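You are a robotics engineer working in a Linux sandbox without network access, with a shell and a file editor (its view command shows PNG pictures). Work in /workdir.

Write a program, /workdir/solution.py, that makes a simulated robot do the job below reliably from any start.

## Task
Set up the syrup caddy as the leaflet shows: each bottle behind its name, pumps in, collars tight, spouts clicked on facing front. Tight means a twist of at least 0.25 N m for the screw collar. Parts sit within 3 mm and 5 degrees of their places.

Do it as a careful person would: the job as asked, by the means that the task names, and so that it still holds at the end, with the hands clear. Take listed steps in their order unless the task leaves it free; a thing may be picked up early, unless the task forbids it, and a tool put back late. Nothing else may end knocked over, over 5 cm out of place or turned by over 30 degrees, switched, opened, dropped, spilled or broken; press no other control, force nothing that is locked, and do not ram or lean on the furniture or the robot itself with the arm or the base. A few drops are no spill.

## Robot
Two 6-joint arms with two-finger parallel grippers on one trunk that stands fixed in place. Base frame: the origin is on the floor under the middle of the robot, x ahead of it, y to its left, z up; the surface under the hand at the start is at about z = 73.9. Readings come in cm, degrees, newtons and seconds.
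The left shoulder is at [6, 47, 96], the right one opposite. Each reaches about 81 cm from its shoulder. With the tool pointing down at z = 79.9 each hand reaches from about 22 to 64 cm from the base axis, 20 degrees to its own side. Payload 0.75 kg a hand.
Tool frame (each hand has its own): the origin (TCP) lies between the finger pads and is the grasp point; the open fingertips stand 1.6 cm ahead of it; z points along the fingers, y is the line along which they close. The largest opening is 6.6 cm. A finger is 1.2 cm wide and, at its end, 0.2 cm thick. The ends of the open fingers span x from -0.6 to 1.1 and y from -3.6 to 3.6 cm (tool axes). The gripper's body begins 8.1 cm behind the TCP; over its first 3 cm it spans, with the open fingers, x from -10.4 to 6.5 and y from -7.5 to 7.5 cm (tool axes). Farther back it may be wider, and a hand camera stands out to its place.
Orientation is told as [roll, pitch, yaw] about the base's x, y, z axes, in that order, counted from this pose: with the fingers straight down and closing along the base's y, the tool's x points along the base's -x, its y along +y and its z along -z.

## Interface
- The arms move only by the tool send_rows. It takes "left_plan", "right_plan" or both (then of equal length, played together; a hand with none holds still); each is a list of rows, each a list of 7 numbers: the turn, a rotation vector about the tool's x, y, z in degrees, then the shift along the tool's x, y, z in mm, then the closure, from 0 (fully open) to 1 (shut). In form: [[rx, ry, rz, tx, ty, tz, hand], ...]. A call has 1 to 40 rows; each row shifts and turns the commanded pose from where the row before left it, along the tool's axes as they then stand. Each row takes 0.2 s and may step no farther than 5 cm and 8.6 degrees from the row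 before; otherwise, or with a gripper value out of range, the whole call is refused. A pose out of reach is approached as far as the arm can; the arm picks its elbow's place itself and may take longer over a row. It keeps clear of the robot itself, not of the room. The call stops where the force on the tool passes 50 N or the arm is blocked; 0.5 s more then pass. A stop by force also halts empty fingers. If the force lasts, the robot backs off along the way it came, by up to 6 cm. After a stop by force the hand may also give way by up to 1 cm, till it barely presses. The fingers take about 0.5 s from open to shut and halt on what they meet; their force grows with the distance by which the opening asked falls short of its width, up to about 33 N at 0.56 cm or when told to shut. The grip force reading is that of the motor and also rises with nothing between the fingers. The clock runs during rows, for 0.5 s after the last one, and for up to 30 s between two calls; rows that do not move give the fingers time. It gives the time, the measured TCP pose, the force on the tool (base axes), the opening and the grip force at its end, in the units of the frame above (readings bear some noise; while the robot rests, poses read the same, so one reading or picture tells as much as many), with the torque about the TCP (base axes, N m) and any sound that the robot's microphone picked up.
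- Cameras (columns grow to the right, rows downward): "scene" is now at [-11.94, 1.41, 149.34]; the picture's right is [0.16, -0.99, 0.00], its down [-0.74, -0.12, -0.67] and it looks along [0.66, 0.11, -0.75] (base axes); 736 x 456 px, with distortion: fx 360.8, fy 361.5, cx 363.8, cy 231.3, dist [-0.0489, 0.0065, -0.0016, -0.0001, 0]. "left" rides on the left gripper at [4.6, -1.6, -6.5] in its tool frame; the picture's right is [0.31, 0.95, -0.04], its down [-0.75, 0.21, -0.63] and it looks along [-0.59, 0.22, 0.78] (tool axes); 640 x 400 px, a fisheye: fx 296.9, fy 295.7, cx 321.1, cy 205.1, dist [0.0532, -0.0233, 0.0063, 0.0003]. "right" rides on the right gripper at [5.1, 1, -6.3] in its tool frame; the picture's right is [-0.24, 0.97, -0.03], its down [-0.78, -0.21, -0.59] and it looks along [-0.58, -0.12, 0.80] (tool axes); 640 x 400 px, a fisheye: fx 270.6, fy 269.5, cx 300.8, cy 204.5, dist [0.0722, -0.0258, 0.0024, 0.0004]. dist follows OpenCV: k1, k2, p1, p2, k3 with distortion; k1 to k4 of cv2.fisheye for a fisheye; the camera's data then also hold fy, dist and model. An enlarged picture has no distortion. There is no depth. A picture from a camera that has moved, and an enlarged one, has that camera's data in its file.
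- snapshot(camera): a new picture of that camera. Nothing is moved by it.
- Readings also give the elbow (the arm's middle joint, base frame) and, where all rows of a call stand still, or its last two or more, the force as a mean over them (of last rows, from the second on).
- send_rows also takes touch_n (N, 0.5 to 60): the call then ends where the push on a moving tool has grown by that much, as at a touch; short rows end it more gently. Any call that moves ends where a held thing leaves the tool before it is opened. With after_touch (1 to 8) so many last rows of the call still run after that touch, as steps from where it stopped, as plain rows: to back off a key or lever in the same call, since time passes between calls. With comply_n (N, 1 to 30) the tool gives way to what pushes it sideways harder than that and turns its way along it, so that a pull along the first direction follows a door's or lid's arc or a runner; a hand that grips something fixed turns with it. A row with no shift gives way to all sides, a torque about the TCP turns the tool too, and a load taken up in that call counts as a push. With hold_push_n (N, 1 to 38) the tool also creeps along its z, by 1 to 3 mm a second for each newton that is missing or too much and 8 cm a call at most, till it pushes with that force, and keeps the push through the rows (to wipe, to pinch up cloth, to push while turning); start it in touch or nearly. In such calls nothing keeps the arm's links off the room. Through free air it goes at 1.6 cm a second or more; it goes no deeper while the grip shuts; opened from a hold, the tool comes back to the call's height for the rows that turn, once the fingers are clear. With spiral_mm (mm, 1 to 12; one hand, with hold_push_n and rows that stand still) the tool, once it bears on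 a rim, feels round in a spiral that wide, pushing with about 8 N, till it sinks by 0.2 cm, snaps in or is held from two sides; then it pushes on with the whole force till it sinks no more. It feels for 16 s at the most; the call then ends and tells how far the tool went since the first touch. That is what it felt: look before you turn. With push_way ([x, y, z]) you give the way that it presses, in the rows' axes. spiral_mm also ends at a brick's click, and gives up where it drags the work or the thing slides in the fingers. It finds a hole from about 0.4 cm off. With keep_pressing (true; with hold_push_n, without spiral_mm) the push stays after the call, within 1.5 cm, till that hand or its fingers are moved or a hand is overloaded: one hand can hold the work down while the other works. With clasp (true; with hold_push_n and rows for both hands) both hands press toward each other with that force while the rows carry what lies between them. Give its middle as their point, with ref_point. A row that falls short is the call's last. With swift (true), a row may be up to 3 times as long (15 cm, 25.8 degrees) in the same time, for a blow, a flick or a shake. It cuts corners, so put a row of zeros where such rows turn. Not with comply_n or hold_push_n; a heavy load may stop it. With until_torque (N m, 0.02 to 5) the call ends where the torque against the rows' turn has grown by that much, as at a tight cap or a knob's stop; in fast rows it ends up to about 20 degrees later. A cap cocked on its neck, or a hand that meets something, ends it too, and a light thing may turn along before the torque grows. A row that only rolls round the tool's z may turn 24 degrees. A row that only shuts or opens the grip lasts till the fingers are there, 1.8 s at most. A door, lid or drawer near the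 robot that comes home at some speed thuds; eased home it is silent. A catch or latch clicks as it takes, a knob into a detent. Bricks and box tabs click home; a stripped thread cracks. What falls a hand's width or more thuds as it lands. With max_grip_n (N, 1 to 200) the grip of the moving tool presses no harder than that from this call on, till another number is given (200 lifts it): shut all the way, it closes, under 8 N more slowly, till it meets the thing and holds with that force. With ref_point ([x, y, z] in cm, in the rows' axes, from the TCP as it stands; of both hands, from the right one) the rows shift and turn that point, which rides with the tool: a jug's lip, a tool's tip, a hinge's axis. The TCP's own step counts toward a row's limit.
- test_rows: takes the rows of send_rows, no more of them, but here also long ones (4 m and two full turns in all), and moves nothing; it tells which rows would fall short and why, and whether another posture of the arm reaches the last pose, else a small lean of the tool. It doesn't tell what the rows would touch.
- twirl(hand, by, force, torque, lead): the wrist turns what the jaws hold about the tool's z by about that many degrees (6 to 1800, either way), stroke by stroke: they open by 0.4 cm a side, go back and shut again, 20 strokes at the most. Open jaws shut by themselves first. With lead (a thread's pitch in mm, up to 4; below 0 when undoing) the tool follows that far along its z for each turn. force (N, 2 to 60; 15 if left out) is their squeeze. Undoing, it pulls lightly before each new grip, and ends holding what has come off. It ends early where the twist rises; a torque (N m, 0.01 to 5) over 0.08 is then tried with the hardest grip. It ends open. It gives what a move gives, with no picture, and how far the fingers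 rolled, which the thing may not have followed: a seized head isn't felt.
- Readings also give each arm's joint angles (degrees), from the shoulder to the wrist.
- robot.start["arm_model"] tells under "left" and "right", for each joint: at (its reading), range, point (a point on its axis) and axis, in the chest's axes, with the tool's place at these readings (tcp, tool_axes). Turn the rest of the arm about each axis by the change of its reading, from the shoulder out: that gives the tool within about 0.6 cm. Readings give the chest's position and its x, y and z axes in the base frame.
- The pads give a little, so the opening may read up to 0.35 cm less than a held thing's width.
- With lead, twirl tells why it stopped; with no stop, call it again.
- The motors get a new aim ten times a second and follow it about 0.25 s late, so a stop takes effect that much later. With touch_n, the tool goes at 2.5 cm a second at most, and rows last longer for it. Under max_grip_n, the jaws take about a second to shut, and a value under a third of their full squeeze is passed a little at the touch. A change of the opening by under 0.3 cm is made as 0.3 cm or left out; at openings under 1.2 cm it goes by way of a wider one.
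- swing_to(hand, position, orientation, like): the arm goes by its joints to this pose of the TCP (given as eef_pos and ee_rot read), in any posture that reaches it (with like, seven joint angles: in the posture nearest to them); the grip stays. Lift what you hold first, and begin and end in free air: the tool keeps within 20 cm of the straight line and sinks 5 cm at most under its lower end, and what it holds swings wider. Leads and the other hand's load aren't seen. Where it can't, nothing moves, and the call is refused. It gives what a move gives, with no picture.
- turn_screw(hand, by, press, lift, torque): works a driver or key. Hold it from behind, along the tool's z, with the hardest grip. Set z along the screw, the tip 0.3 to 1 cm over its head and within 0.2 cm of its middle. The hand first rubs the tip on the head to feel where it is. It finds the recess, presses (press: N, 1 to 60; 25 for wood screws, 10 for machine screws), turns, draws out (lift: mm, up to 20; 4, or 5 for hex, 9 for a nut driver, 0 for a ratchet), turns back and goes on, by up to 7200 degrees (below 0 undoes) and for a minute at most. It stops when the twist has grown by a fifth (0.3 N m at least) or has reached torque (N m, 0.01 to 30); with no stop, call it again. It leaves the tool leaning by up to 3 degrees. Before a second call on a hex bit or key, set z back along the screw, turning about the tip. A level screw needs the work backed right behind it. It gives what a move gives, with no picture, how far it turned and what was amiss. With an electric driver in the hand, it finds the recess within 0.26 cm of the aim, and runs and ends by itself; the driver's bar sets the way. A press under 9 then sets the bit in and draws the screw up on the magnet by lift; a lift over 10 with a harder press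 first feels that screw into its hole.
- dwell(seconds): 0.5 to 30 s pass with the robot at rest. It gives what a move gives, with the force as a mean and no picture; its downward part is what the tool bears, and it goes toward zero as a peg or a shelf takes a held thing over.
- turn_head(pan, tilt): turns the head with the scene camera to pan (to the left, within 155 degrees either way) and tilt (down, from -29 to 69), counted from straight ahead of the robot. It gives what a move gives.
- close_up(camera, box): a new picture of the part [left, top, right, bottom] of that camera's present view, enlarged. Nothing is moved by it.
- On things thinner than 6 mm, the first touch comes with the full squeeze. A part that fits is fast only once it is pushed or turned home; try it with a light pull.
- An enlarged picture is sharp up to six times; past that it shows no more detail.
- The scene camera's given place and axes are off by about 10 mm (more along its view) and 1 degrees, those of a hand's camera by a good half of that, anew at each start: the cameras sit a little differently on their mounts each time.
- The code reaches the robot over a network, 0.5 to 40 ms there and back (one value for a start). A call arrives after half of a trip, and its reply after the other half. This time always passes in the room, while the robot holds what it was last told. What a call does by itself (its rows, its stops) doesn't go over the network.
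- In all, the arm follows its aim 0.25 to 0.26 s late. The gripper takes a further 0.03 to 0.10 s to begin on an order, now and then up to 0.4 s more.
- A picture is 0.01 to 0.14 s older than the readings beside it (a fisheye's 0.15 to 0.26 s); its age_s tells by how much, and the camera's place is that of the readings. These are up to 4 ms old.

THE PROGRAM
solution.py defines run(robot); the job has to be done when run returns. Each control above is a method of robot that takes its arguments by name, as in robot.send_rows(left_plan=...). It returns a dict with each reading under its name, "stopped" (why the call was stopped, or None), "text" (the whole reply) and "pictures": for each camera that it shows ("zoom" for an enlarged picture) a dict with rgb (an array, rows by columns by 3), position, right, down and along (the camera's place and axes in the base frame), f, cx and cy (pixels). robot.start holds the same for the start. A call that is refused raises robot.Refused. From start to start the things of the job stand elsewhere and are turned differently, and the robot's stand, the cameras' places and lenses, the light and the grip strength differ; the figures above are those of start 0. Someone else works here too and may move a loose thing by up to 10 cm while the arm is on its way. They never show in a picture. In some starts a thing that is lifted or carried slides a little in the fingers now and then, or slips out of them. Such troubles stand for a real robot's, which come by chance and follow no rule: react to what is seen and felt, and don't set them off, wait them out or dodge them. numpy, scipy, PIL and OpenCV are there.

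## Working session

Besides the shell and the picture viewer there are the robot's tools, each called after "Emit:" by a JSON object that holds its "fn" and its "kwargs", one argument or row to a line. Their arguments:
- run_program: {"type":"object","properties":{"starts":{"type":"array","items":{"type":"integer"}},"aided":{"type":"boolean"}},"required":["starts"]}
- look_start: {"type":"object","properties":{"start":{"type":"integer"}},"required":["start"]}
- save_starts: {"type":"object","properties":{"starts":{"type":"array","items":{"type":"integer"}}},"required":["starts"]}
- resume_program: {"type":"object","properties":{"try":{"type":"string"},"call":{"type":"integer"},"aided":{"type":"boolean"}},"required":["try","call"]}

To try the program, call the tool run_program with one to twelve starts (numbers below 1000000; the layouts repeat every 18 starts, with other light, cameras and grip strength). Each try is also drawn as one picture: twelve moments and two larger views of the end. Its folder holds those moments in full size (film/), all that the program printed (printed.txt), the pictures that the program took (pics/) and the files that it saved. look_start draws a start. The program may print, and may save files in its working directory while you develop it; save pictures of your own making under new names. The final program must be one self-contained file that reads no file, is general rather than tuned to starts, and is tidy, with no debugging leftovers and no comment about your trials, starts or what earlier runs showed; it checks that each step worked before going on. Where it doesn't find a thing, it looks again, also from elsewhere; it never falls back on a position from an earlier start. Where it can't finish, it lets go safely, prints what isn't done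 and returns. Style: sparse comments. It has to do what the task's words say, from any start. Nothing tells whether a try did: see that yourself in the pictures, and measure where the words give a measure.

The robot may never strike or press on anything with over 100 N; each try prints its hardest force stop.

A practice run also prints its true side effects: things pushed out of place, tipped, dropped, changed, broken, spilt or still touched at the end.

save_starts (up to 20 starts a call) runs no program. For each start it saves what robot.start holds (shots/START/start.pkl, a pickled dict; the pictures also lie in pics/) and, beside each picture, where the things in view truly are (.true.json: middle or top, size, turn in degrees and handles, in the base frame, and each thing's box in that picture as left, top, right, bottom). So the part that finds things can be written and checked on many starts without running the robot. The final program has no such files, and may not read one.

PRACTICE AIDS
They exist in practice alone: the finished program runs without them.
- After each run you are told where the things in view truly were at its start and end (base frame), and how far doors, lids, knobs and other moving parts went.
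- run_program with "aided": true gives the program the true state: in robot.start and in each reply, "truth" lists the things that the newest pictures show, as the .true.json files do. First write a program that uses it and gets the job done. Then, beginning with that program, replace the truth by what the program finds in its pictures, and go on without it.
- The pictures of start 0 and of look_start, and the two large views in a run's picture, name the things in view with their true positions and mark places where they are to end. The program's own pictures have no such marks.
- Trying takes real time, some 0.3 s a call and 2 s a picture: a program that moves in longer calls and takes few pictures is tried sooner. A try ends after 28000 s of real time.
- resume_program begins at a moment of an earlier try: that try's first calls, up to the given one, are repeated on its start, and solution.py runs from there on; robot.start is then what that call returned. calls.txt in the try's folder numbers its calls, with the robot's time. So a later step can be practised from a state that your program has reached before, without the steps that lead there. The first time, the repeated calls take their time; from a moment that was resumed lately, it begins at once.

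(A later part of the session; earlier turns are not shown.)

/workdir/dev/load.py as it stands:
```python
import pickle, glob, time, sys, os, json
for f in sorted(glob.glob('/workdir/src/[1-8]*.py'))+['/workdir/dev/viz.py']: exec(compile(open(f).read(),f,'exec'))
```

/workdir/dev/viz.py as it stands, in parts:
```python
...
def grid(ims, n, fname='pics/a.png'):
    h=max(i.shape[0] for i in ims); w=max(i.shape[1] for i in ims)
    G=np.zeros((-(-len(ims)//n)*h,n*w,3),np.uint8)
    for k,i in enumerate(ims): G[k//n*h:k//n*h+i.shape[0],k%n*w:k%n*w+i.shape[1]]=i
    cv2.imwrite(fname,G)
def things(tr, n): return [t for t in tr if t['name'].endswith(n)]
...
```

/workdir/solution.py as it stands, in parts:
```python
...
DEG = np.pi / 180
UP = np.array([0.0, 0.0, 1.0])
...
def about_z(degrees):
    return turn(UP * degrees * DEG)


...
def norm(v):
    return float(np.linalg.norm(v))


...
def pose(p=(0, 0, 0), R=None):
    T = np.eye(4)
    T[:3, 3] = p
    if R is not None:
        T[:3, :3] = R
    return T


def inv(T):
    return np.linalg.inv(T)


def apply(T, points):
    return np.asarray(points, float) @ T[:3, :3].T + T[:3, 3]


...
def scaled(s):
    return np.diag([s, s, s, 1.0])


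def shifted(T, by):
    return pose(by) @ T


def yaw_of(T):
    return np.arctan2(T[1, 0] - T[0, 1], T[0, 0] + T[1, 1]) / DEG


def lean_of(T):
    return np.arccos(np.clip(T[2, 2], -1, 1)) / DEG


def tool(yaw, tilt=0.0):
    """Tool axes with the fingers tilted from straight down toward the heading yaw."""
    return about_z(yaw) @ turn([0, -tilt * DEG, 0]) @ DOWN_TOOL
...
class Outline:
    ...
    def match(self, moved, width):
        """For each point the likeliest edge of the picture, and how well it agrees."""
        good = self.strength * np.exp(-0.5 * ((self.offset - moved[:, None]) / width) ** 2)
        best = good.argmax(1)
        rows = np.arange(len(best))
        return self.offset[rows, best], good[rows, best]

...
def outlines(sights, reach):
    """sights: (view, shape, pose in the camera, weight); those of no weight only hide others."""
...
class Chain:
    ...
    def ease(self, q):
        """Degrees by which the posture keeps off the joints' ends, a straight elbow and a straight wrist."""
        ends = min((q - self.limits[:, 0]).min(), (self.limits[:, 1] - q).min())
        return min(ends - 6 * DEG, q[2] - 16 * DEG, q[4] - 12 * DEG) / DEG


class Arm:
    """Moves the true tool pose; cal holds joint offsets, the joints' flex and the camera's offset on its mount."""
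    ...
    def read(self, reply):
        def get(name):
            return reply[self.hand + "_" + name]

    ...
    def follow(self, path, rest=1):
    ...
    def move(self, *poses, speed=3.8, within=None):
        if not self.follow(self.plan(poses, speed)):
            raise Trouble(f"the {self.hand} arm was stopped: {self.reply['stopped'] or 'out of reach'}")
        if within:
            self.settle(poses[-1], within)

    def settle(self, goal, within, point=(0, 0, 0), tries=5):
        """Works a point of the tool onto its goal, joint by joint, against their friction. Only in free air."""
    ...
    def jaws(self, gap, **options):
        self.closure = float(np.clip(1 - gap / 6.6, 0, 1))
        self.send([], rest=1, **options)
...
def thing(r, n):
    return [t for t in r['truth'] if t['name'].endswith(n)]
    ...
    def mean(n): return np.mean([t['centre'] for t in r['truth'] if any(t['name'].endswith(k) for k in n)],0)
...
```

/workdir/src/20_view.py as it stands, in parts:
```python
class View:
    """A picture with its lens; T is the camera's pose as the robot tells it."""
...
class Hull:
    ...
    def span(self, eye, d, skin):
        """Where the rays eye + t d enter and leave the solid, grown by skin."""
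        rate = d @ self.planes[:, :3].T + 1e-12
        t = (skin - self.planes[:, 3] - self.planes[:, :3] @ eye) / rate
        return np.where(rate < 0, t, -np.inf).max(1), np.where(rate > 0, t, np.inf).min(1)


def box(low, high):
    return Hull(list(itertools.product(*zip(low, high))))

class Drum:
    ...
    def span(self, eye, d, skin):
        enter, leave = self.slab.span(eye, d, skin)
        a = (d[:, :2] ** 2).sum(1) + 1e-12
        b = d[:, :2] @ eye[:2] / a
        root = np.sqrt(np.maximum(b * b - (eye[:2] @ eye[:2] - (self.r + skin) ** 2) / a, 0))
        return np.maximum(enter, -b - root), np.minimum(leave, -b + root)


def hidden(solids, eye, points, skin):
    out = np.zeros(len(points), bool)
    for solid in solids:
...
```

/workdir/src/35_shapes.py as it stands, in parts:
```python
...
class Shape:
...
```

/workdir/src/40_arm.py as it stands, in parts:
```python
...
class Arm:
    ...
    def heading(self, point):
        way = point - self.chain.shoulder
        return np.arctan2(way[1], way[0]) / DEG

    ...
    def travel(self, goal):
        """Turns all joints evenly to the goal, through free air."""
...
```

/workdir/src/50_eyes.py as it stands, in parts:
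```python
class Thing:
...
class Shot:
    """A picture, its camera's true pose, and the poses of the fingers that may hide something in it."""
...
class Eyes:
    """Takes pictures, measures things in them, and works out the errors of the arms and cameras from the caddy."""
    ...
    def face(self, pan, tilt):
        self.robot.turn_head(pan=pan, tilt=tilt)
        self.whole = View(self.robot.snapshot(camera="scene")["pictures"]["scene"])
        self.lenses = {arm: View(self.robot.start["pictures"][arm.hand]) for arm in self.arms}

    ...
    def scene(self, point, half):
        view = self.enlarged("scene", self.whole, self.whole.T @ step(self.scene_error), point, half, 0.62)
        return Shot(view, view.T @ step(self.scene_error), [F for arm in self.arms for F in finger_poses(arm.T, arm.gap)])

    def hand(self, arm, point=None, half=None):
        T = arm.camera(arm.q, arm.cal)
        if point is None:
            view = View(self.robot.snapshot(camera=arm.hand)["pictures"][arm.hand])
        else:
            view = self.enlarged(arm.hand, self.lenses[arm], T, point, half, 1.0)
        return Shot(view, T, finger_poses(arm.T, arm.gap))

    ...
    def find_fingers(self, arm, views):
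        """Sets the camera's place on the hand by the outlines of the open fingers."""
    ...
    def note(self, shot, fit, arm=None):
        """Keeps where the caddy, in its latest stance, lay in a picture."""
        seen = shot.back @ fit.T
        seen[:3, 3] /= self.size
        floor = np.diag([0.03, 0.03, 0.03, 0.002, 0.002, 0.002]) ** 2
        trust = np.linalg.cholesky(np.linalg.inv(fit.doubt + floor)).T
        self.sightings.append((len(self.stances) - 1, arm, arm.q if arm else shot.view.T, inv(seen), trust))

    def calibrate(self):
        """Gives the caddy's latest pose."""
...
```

```bash
cd /workdir && python3 - <<'E'
s=open('src/20_view.py').read()
s=s.replace('''np.where(rate > 0, t, np.inf).min(1)
''','''np.where(rate > 0, t, np.inf).min(1)

    def distance(self, points):
        return (points @ self.planes[:, :3].T + self.planes[:, 3]).max(1)
''')
s=s.replace('''np.minimum(leave, -b + root)
''','''np.minimum(leave, -b + root)

    def distance(self, points):
        return np.maximum(self.slab.distance(points), np.hypot(*points[:, :2].T) - self.r)
''')
open('src/20_view.py','w').write(s)
E
cat > dev/hooks.py <<'E'
import pickle, time, traceback, os, glob, json
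exec(open('/workdir/dev/viz.py').read())
np.set_printoptions(precision=2,suppress=True,linewidth=220)
LOG=[None]
def log(*a):
    if LOG[0] is None: LOG[0]=open('log.txt','w',buffering=1)
    print(f'[{PX.n}]',*[round(float(x),2) if isinstance(x,(float,np.floating)) else x for x in a],file=LOG[0])
class Proxy:
    n=0; truth=[]; last=None; echo=False
    def bind(s,r): s.r=r; s.start=r.start; s.Refused=r.Refused; s.truth=r.start.get('truth',[])
    def __getattr__(s,name):
        f=getattr(s.r,name)
        def call(**k):
            s.n+=1
            try: r=f(**k)
            except s.Refused as e: log('REFUSED',name,e); raise
            s.truth=r.get('truth',s.truth); s.last=r
            odd={a:b for a,b in r.items() if not a.startswith(('left_','right_','chest','head pan')) and a not in('truth','text','pictures','time_s') and b is not None}
            if odd and name not in('snapshot','close_up'): log(name,odd)
            return r
        return call
PX=Proxy()
NAMES={'Caddy':'caddy','Stand':'stand','Bottle':'bottle','Pump':'syrup pump','Collar':'collar','Spout':'spout'}
def true_pose(t):
    n=t['name']; s=max(t['size'])/{'caddy':24.2,'stand':22,'bottle':11.6,'pump':13.3,'collar':3.5,'spout':5.8}[n.split()[-1]]
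    T=pose([*t['centre'][:2],t['foot_top_z'][0]],about_z(t['yaw']))
    if 'spout' in n: T=T@pose(R=about_z(-90))@pose([-1.5*s,0,0])
    if n.endswith('pump'): T=T@pose([0,0,9.8*s])
    if 'caddy' in n or 'stand' in n: T=T@pose(R=about_z(90))
    return T
def show(T): return f'{T[:3,3]} yaw {yaw_of(T):.1f} lean {lean_of(T):.1f}'
def vs(thing,T=None):
    T=thing.T if T is None else T
    c=[t for t in things(PX.truth,NAMES.get(type(thing.shape).__name__,'?')) if 'size' in t]
    if not c: return show(T)
    t=min(c,key=lambda t:norm(true_pose(t)[:3,3]-T[:3,3])); U=true_pose(t)
    return show(T)+f' | true {U[:3,3]} yaw {yaw_of(U):.0f} tilt {t["tilt"]}'
_shot=Shot.__init__
def shot_init(s,*a,**k): _shot(s,*a,**k); s.n=PX.n
Shot.__init__=shot_init
_measure=Eyes.measure
KEEP=[]
def measure(self,ths,shots,*a,**k):
    t0=time.process_time(); f=_measure(self,ths,shots,*a,**k)
    log('  see',ths[0].name,len(ths),[s.n for s in shots],f'sc {f.score:.2f} seen {f.seen:.2f} x',f.x[:3],(f.x[3:]/DEG).round(1),vs(ths[0],f.T),f'{time.process_time()-t0:.1f}s')
    for s in shots:
        S=[(s.view,t.shape,s.back@f.move@t.T@scaled(self.size),1) for t in ths]+[(s.view,FINGER,s.back@F,0) for F in s.fingers]
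        S+=[(s.view,t.shape,s.back@t.T@scaled(self.size),0) for t in k.get('screens',()) if t not in ths]
        KEEP.append((s.n,[(type(q[1]).__name__,q[2],q[3]) for q in S]))
    return f
Eyes.measure=measure
def named():
    g={k:v for k,v in globals().items() if isinstance(v,Shape) or (isinstance(v,type) and v.__module__==Shape.__module__)}; g['PX']=PX; return g
def checkpoint(job,name):
    ids={id(v):k for k,v in named().items()}
    class P(pickle.Pickler):
        def persistent_id(s,o): return ids.get(id(o))
    with open(f'ck_{name}.pkl','wb') as f: P(f).dump((job,PX.n,PX.last['time_s'] if 'time_s' in PX.last else None,PX.start0))
    log('CHECKPOINT',name)
def restore(run,name):
    class U(pickle.Unpickler):
        def persistent_load(s,k): return named()[k]
    st=os.getcwd().split('_start')[-1].split('_')[0]
    job,PX.n,t,PX.start0=U(open(glob.glob(f'/workdir/runs/{run}_start{st}/ck_{name}.pkl')[0],'rb')).load(); PX.start=PX.start0
    return job
def run(robot):
    PX.bind(robot); PX.start0={k:v for k,v in robot.start.items()}
    t0=time.time()
    try: main(PX)
    except Exception: log(traceback.format_exc())
    pickle.dump(KEEP,open('fits.pkl','wb'))
    log('END real',time.time()-t0,'cpu',time.process_time())
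E
cat > dev/ov.py <<'E'
# usage: ov.py RUN ncols scale n1 n2 ...   draws the fitted outlines on a run's pictures
exec(open('/workdir/dev/load.py').read())
def load_view(run,n):
    f=glob.glob(f'/workdir/runs/{run}/pics/{n:03d}_*.png')[0]; pic=json.load(open(f[:-3]+'json')); pic['rgb']=cv2.imread(f)[...,::-1]; return View(pic)
def shape_named(n): return [v for v in globals().values() if isinstance(v,Shape) and type(v).__name__==n][0]
if __name__=='__main__':
    run=sys.argv[1]; K=pickle.load(open(f'/workdir/runs/{run}/fits.pkl','rb')); ims=[]; k=float(sys.argv[3])
    if os.path.exists('/workdir/pics/a.png'): os.remove('/workdir/pics/a.png')
    for a in sys.argv[4:]:
        n=int(a.rstrip('r')); v=load_view(run,n); im=cv2.resize(v.rgb[...,::-1].astype(np.uint8),None,fx=k,fy=k,interpolation=cv2.INTER_AREA)
        for m,S in K:
            if m!=n or a.endswith('r'): continue
            for o in outlines([(v,shape_named(a),M,w) for a,M,w in S],5):
                off,good=o.match(np.zeros(len(o.uv)),1.0)
                for (x,y),g in zip(o.uv,good): cv2.circle(im,(int(((x+.5)*k-.5)*16),int(((y+.5)*k-.5)*16)),18,(0,255,255) if g>.2 else (255,0,255),-1,cv2.LINE_AA,4)
        cv2.putText(im,str(n),(3,14),0,.5,(0,0,0),3); cv2.putText(im,str(n),(3,14),0,.5,(0,255,255)); ims.append(im)
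    grid(ims,int(sys.argv[2]),'/workdir/pics/a.png')
E
cat > dev/job1.py <<'E'
def hand_points(gap):
    def block(xs, ys, zs):
        return list(itertools.product(xs, ys, zs))
    g = gap / 2
    points = block((-0.1, 0.9), (g, g + 0.25), [1.6]) + block((-0.7, 1.1), (g + 0.15, g + 0.9), [0])
    points += block((-1.6, 1.8), (g + 0.4, g + 3), [-2.4]) + block((-2.5, 2), (g + 3.6, 7.5), [-8.1])
    points += block((-2, 1.8), [g + 3.6], [-4]) + block((4, 6.7), (0, 1.5, 3), (-5.2, -8.1))
    points += block((-10.4, -8.5, -6.5, -4.5), (0, 1.3, 2.6), [-8.1]) + block([-10.8], (0, 2.6), (-10, -12))
    return np.vstack([points, np.array(points) * [1, -1, 1]])

def up(T, by):
    return shifted(T, UP * by)

class Job:
    def __init__(self, robot):
        self.robot = robot
        self.left, self.right = self.arms = Arm(robot, "left"), Arm(robot, "right")
        self.eyes = Eyes(robot, self.arms)
        self.things = []

    def park(self, arm):
        arm.travel(pose([27, 53 * arm.side, 105], tool(0)))

    def clearance(self, T, gap, but=()):
        points = apply(T, hand_points(gap))
        s = self.eyes.size
        return min([points[:, 2].min() - self.eyes.table] + [solid.distance(apply(inv(t.T), points) / s).min() * s
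                    for t in self.things if t not in but for solid in t.shape.solids])

    def sight_caddy(self, arm, views, rough):
        eyes, caddy = self.eyes, self.caddy
        for yaw, tilt, along in views:
            R = tool(arm.heading(caddy.at) - arm.side * yaw, tilt)
            T = pose(apply(caddy.T, [0, along * arm.side, 3]) - R @ [2.2, 0, 14], R)
            if arm.ease(T) < 3: log('skip view',arm.hand,yaw,tilt); continue
            arm.travel(T)
            shot = eyes.hand(arm)
            fit = eyes.measure([caddy], [shot], [2, 2, 1, .05, .05, .07], {0: 4, 1: 4, 2: 1.8, 5: .12}, blur=3)
            if fit.score > 0.5:
                eyes.note(shot, fit, arm)
                caddy.T = eyes.calibrate()
        log('calibrated', eyes.size, eyes.table, vs(caddy), (arm.cal[:12] / DEG), arm.cal[12:15], eyes.scene_error)

    def new_stance(self):
        eyes, caddy = self.eyes, self.caddy
        shot = eyes.scene(caddy.at + 2 * UP, 19)
        fit = eyes.measure([caddy], [shot], [3, 3, 3, .03, .03, .1], {0: 4, 1: 4, 5: .2}, blur=3)
        eyes.stances.append(fit.T); eyes.note(shot, fit); caddy.T = eyes.calibrate()

    def set_up(self):
        eyes, A = self.eyes, self.right
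        for arm in self.arms:
            self.park(arm)
        eyes.face(-3, 50); self.true0 = PX.truth
        for arm in self.arms:
            views = [(eyes.lenses[arm], self.robot.start[arm.hand + "_finger_gap"])]
            arm.jaws(4.6); views.append((eyes.hand(arm).view, arm.gap)); arm.closure = 0
            eyes.find_fingers(arm, views)
        caddy = self.caddy = Thing('caddy', CADDY, true_pose(things(self.true0, 'caddy')[0]))
        self.new_stance()
        self.sight_caddy(A, [(10, 30, 3), (-25, 35, 0), (-40, 40, 0)], True)
        s = eyes.size; C = caddy.T; self.home = C
        G = pose(np.array([-1.0, -3.9, 5.0]) * s, tool(0, 35))
        A.closure = 0.2
        A.move(up(C @ G, 5)); A.move(C @ G, speed=1.5); A.jaws(0); log('gap', A.gap)
        A.move(C @ pose([-6, 0, 0]) @ G, pose([32, -7, eyes.table]) @ G, speed=1.2); A.follow([A.q]); A.jaws(5.3)
        caddy.T = A.T @ inv(G); caddy.T = pose([*caddy.at[:2], eyes.table], about_z(yaw_of(caddy.T)))
        A.move(up(A.T, 10)); A.closure = 0
        self.park(A)
        self.new_stance()
        self.sight_caddy(self.left, [(10, 30, 3), (50, 30, 0), (-40, 35, 2), (0, 38, -5), (85, 20, 6), (30, 5, 8)], False)
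        self.park(self.left)
        self.sight_caddy(A, [(-10, 30, 0), (-55, 0, -3), (-90, 25, 2), (-130, 0, 2), (40, 25, 0), (20, 0, 0)], False)
        self.park(A)
        self.things = [caddy]
        for shape, name in ((STAND, 'stand'), (BOTTLE, 'bottle'), (PUMP, 'syrup pump'), (COLLAR, 'collar'), (SPOUT, 'spout')):
            new = [Thing(t['name'], shape, true_pose(t)) for t in things(self.true0, name)]
            shot = eyes.scene(np.mean([t.at for t in new], 0) + UP * (5 if shape in (BOTTLE, STAND) else 0), 22 if shape is STAND else 17)
            self.things += new
            for t in new:
                t.T = eyes.measure([t], [shot], [1, 1, .3, .01, .01, .1], {0: 1.5, 1: 1.5}, screens=self.things).T

    def of(self, shape):
        return [t for t in self.things if t.shape is shape]

    def pocket(self, k):
        return self.caddy.T @ pose(np.array([0, (k - 1) * POCKET_PITCH, POCKET_FLOOR]) * self.eyes.size)

    def take(self, arm, part, G, gap, high, half=5):
        eyes = self.eyes
        hold = inv(part.T) @ G
        arm.closure = 0
        arm.travel(up(G, high))
        arm.move(G @ pose([-1, 0, -5]))
        shot = eyes.hand(arm, apply(G, UP * 2), half)
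        part.T = eyes.measure([part], [shot], [.5, .5, .3, .01, .01, .05], {0: 1, 1: 1, 2: .5}, screens=self.things, blur=3).T
        G = part.T @ hold
        arm.closure = 1 - gap / 6.6
        arm.move(G @ pose([0, 0, -2.5]), G, speed=1.5); log('  at grasp', (inv(G) @ arm.T)[:3, 3]); arm.settle(G, 0.1)
        log('  settled', (inv(G) @ arm.T)[:3, 3])
        arm.jaws(0); log('  gap', arm.gap, arm.gap / eyes.size, arm.reply[arm.hand + '_grip_force'], (inv(G) @ arm.T)[:3, 3])
        self.grip = inv(arm.T) @ part.T

    def see_held(self, arm, part, point, half, scene=False):
        part.T = arm.T @ self.grip
        shots = [self.eyes.hand(arm, apply(part.T, point), half)]
        if scene: shots.append(self.eyes.scene(apply(part.T, point), 15))
        part.T = self.eyes.measure([part], shots, [.3, .1, .3, .03, .1, .05], {0: .4, 2: .4, 4: .1}, screens=self.things, pivot=arm.T @ pose(UP), blur=3).T
        self.grip = inv(arm.T) @ part.T
        return shots

    def state(self, arm, part, goal, tag=''):
        log('  ', tag, 'off', (arm.T @ self.grip)[:3, 3] - goal[:3, 3], 'F', arm.force, 'M', arm.moment, 'gap', arm.gap, vs(part, arm.T @ self.grip))

    def bottle(self, part, k):
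        arm, s, eyes = self.left, self.eyes.size, self.eyes
        log('BOTTLE', k)
        best = None
        for tilt, dy, quarter in itertools.product((25, 35), range(-40, 41, 20), range(4)):
            R = tool(arm.heading(part.at) + dy, tilt)
            G = pose(apply(part.T, UP * 10.75 * s) - R @ [0.3, 0, 1.1], R)
            goal = self.pocket(k) @ pose(R=about_z(90 * quarter))
            P = goal @ inv(part.T) @ G
            if abs(yaw_of(P @ inv(G))) > 100: continue
            e = min(arm.ease(G, up(G, 8)), arm.ease(P, up(P, 7)))
            if best is None or e > best[0]: best = e, G, goal, tilt, dy
        e, G, goal, tilt, dy = best; log('plan', e, tilt, dy, self.clearance(G, 4.5, [part]))
        self.take(arm, part, G, 4.5, 9, 7)
        arm.load = 0.3
        arm.move(up(arm.T, 2.5), speed=1)
        self.state(arm, part, up(part.T, 2.5), 'lifted')
        self.see_held(arm, part, UP * 8, 9)
        P = goal @ inv(self.grip)
        mid = pose([min(part.at[0] - 10, 40), part.at[1], P[2, 3] + 6], arm.T[:3, :3])
        arm.move(mid, up(P, 6), speed=2); self.state(arm, part, up(goal, 6), 'over')
        shots = self.see_held(arm, part, UP * 5, 10, True)
        eyes.measure([self.caddy], shots[:1], [.3, .3, .2, .003, .003, .01], screens=self.things)
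        eyes.measure([self.caddy], shots[1:], [.3, .3, .02, .003, .003, .01], screens=self.things)
        P = goal @ inv(self.grip)
        arm.move(up(P, 4.8), speed=1); arm.settle(up(P, 4.8), 0.1, self.grip[:3, 3]); self.state(arm, part, up(goal, 4.8), 'settled')
        for z in (3, 1, -0.3):
            arm.move(up(P, z), speed=0.6); self.state(arm, part, goal, f'z={z}')
        arm.load = 0; arm.follow([arm.q]); arm.jaws(5); self.state(arm, part, goal, 'open')
        arm.move(arm.T @ pose([0, 0, -4])); part.T = goal
        part.T = eyes.measure([part], [eyes.hand(arm, apply(goal, UP * 9), 7)], [.2, .2, .3, .02, .02, .05], screens=self.things).T
        arm.move(up(arm.T, 6))

    def pump(self, part, bottle):
        arm, s, eyes = self.right, self.eyes.size, self.eyes
        log('PUMP')
        for tilt in (20, 25, 30, 35, 40):
            R = tool(arm.heading(part.at), tilt)
            G = pose(apply(part.T, UP * 1.1 * s) - R @ [0.3, 0, 1.1], R)
            if arm.ease(G, up(G, 13)) > 8: break
        log('plan', tilt, self.clearance(G, 3.2, [part]))
        self.take(arm, part, G, 3.2, 9)
        T0 = arm.T
        for z in (3, 12):
            arm.move(up(T0, z), speed=1.2); self.state(arm, part, up(part.T, z), 'lifted')
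        self.see_held(arm, part, UP * -1, 9)
        goal = pose(apply(bottle.T, UP * NECK_TOP * s), about_z(yaw_of(part.T) + arm.heading(bottle.at) - arm.heading(part.at)))
        P = goal @ inv(self.grip)
        arm.move(up(P, 11.5)); self.state(arm, part, up(goal, 11.5), 'over')
        shots = self.see_held(arm, part, UP * -3, 10, True)
        for shot in shots: eyes.measure([bottle], [shot], [.2, .2, .1, .01, .01, .03], screens=self.things)
        P = goal @ inv(self.grip)
        arm.move(up(P, 11), speed=1); arm.settle(up(P, 11), 0.15, apply(self.grip, UP * TUBE_END))
        arm.move(up(P, 4.5), speed=1); arm.settle(up(P, 4.5), 0.1); self.state(arm, part, goal, 'in')
        self.see_held(arm, part, UP * -1, 6, True)
        P = goal @ inv(self.grip)
        for z in (3, 2, 1, -0.2):
            arm.move(up(P, z), speed=0.5); self.state(arm, part, goal, f'z={z}')
        arm.follow([arm.q]); arm.jaws(4); arm.move(arm.T @ pose([0, 0, -4.5])); part.T = goal
        part.T = eyes.measure([part], [eyes.hand(arm, goal[:3, 3], 5)], [.2, .2, .3, .02, .02, 0], {2: 3}, screens=self.things).T
        arm.move(up(arm.T, 6))
E
cat > dev/main1.py <<'E'
def main(robot):
    job = Job(robot); job.set_up(); checkpoint(job, 'set')
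    B = sorted(job.of(BOTTLE), key=lambda t: t.at[1])
    for k, b in enumerate(B): job.bottle(b, k)
    job.park(job.left); job.B = B; checkpoint(job, 'bottles')
    job.P = job.of(PUMP)
    for p, b in zip(job.P, B): job.pump(p, b)
    job.park(job.right); checkpoint(job, 'pumps')
E
cat src/[1-5]*.py dev/hooks.py dev/job1.py dev/main1.py > solution.py && python3 -c "import solution"
```

```text
(no output)
```

Emit:
{"fn": "run_program", "kwargs": {
  "starts": [0,4],
  "aided": true
}}

```text
start 0: the program ran to its end; ended at 136 s after 70 calls; force stops 0; side effects: none; picture: runs/008_start0/film.png
truly, at the start (base frame, cm): syrup caddy middle [51.6, -4.4, 76.5], turned -90.0 degrees; melon syrup bottle middle [49.7, 23.1, 80.9], turned -85.0 degrees; syrup pump middle [60.3, -24.0, 82.4], turned 9.0 degrees; rose syrup bottle middle [52.0, 15.7, 80.9], turned 84.0 degrees; syrup pump middle [61.4, -30.4, 82.4], turned -93.0 degrees; palm sugar syrup bottle middle [49.8, 31.8, 80.9], turned 54.0 degrees; syrup pump middle [62.4, -36.7, 82.4], turned -59.0 degrees; screw collar middle [55.1, -26.0, 75.6], turned -57.0 degrees; pump spout middle [47.2, -27.7, 76.1], turned -94.0 degrees; screw collar middle [55.2, -32.9, 75.6], turned 162.0 degrees; pump spout middle [47.6, -31.8, 76.1], turned 105.0 degrees; screw collar middle [56.9, -38.8, 75.6], turned 49.0 degrees; pump spout middle [47.1, -39.8, 76.1], turned 30.0 degrees; pump stand middle [54.4, -31.5, 79.8], turned -80.0 degrees; bottle board middle [51.5, 23.9, 74.5], turned -78.0 degrees
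truly, at the end (base frame, cm): syrup caddy middle [34.1, -8.5, 76.5], turned -93.0 degrees; melon syrup bottle middle [49.7, 23.1, 80.9], turned -85.0 degrees; syrup pump middle [60.3, -24.0, 82.4], turned 9.0 degrees; rose syrup bottle middle [52.0, 15.7, 80.9], turned 84.0 degrees; syrup pump middle [61.4, -30.4, 82.4], turned -93.0 degrees; palm sugar syrup bottle middle [49.8, 31.8, 80.9], turned 54.0 degrees; syrup pump middle [62.4, -36.7, 82.4], turned -59.0 degrees; screw collar middle [55.1, -26.0, 75.6], turned -57.0 degrees; pump spout middle [47.2, -27.7, 76.1], turned -94.0 degrees; screw collar middle [55.2, -32.9, 75.6], turned 162.0 degrees; pump spout middle [47.6, -31.8, 76.1], turned 105.0 degrees; screw collar middle [56.9, -38.8, 75.6], turned 49.0 degrees; pump spout middle [47.1, -39.8, 76.1], turned 30.0 degrees; napkin middle [47.8, 49.6, 75.8], its own corners [[48.1, 47.8, 73.9], [52.5, 40.6, 74.9], [50.2, 38.9, 73.9], [36.7, 57.6, 73.9]], 31% lying open
  return _methods._mean(a, axis=axis, dtype=dtype,
  ret = ret.dtype.type(ret / rcount)

start 4: the program ran to its end; ended at 239 s after 137 calls; force stops 0; side effects: none; picture: runs/008_start4/film.png
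truly, at the start (base frame, cm): syrup caddy middle [49.5, -3.0, 75.6], turned -100.0 degrees; palm sugar syrup bottle middle [52.3, 23.7, 79.8], turned 30.0 degrees; syrup pump middle [55.8, -24.3, 81.4], turned 95.0 degrees; melon syrup bottle middle [50.4, 31.1, 79.8], turned 92.0 degrees; syrup pump middle [57.7, -30.2, 81.4], turned -4.0 degrees; rose syrup bottle middle [55.1, 16.7, 79.8], turned 22.0 degrees; syrup pump middle [59.7, -36.1, 81.4], turned -102.0 degrees; screw collar middle [50.7, -25.1, 74.8], turned 158.0 degrees; pump spout middle [43.9, -27.7, 75.2], turned 116.0 degrees; screw collar middle [53.2, -31.5, 74.8], turned -129.0 degrees; pump spout middle [45.9, -33.3, 75.2], turned 154.0 degrees; screw collar middle [54.6, -40.0, 74.8], turned 21.0 degrees; pump spout middle [47.3, -40.3, 75.2], turned 70.0 degrees; pump stand middle [51.2, -32.4, 78.9], turned -72.0 degrees; bottle board middle [52.9, 23.9, 73.6], turned -80.0 degrees
truly, at the end (base frame, cm): syrup caddy middle [34.9, -8.2, 75.6], turned -98.0 degrees; palm sugar syrup bottle middle [34.9, -8.3, 80.1], turned -9.0 degrees; syrup pump middle [55.8, -24.3, 81.4], turned 95.0 degrees; melon syrup bottle middle [27.3, 10.6, 75.6], turned 88.0 degrees; syrup pump middle [57.7, -30.2, 81.4], turned -4.0 degrees; rose syrup bottle middle [33.8, -16.3, 80.1], turned -8.0 degrees; syrup pump middle [59.7, -36.1, 81.4], turned -102.0 degrees; screw collar middle [50.7, -25.1, 74.8], turned 158.0 degrees; pump spout middle [43.9, -27.7, 75.2], turned 116.0 degrees; screw collar middle [53.2, -31.5, 74.8], turned -129.0 degrees; pump spout middle [45.9, -33.3, 75.2], turned 154.0 degrees; screw collar middle [54.6, -40.0, 74.8], turned 21.0 degrees; pump spout middle [47.3,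 -40.3, 75.2], turned 70.0 degrees; bottle board middle [52.9, 23.9, 73.6], turned -80.0 degrees; pump stand middle [51.2, -32.4, 78.9], turned -72.0 degrees
```

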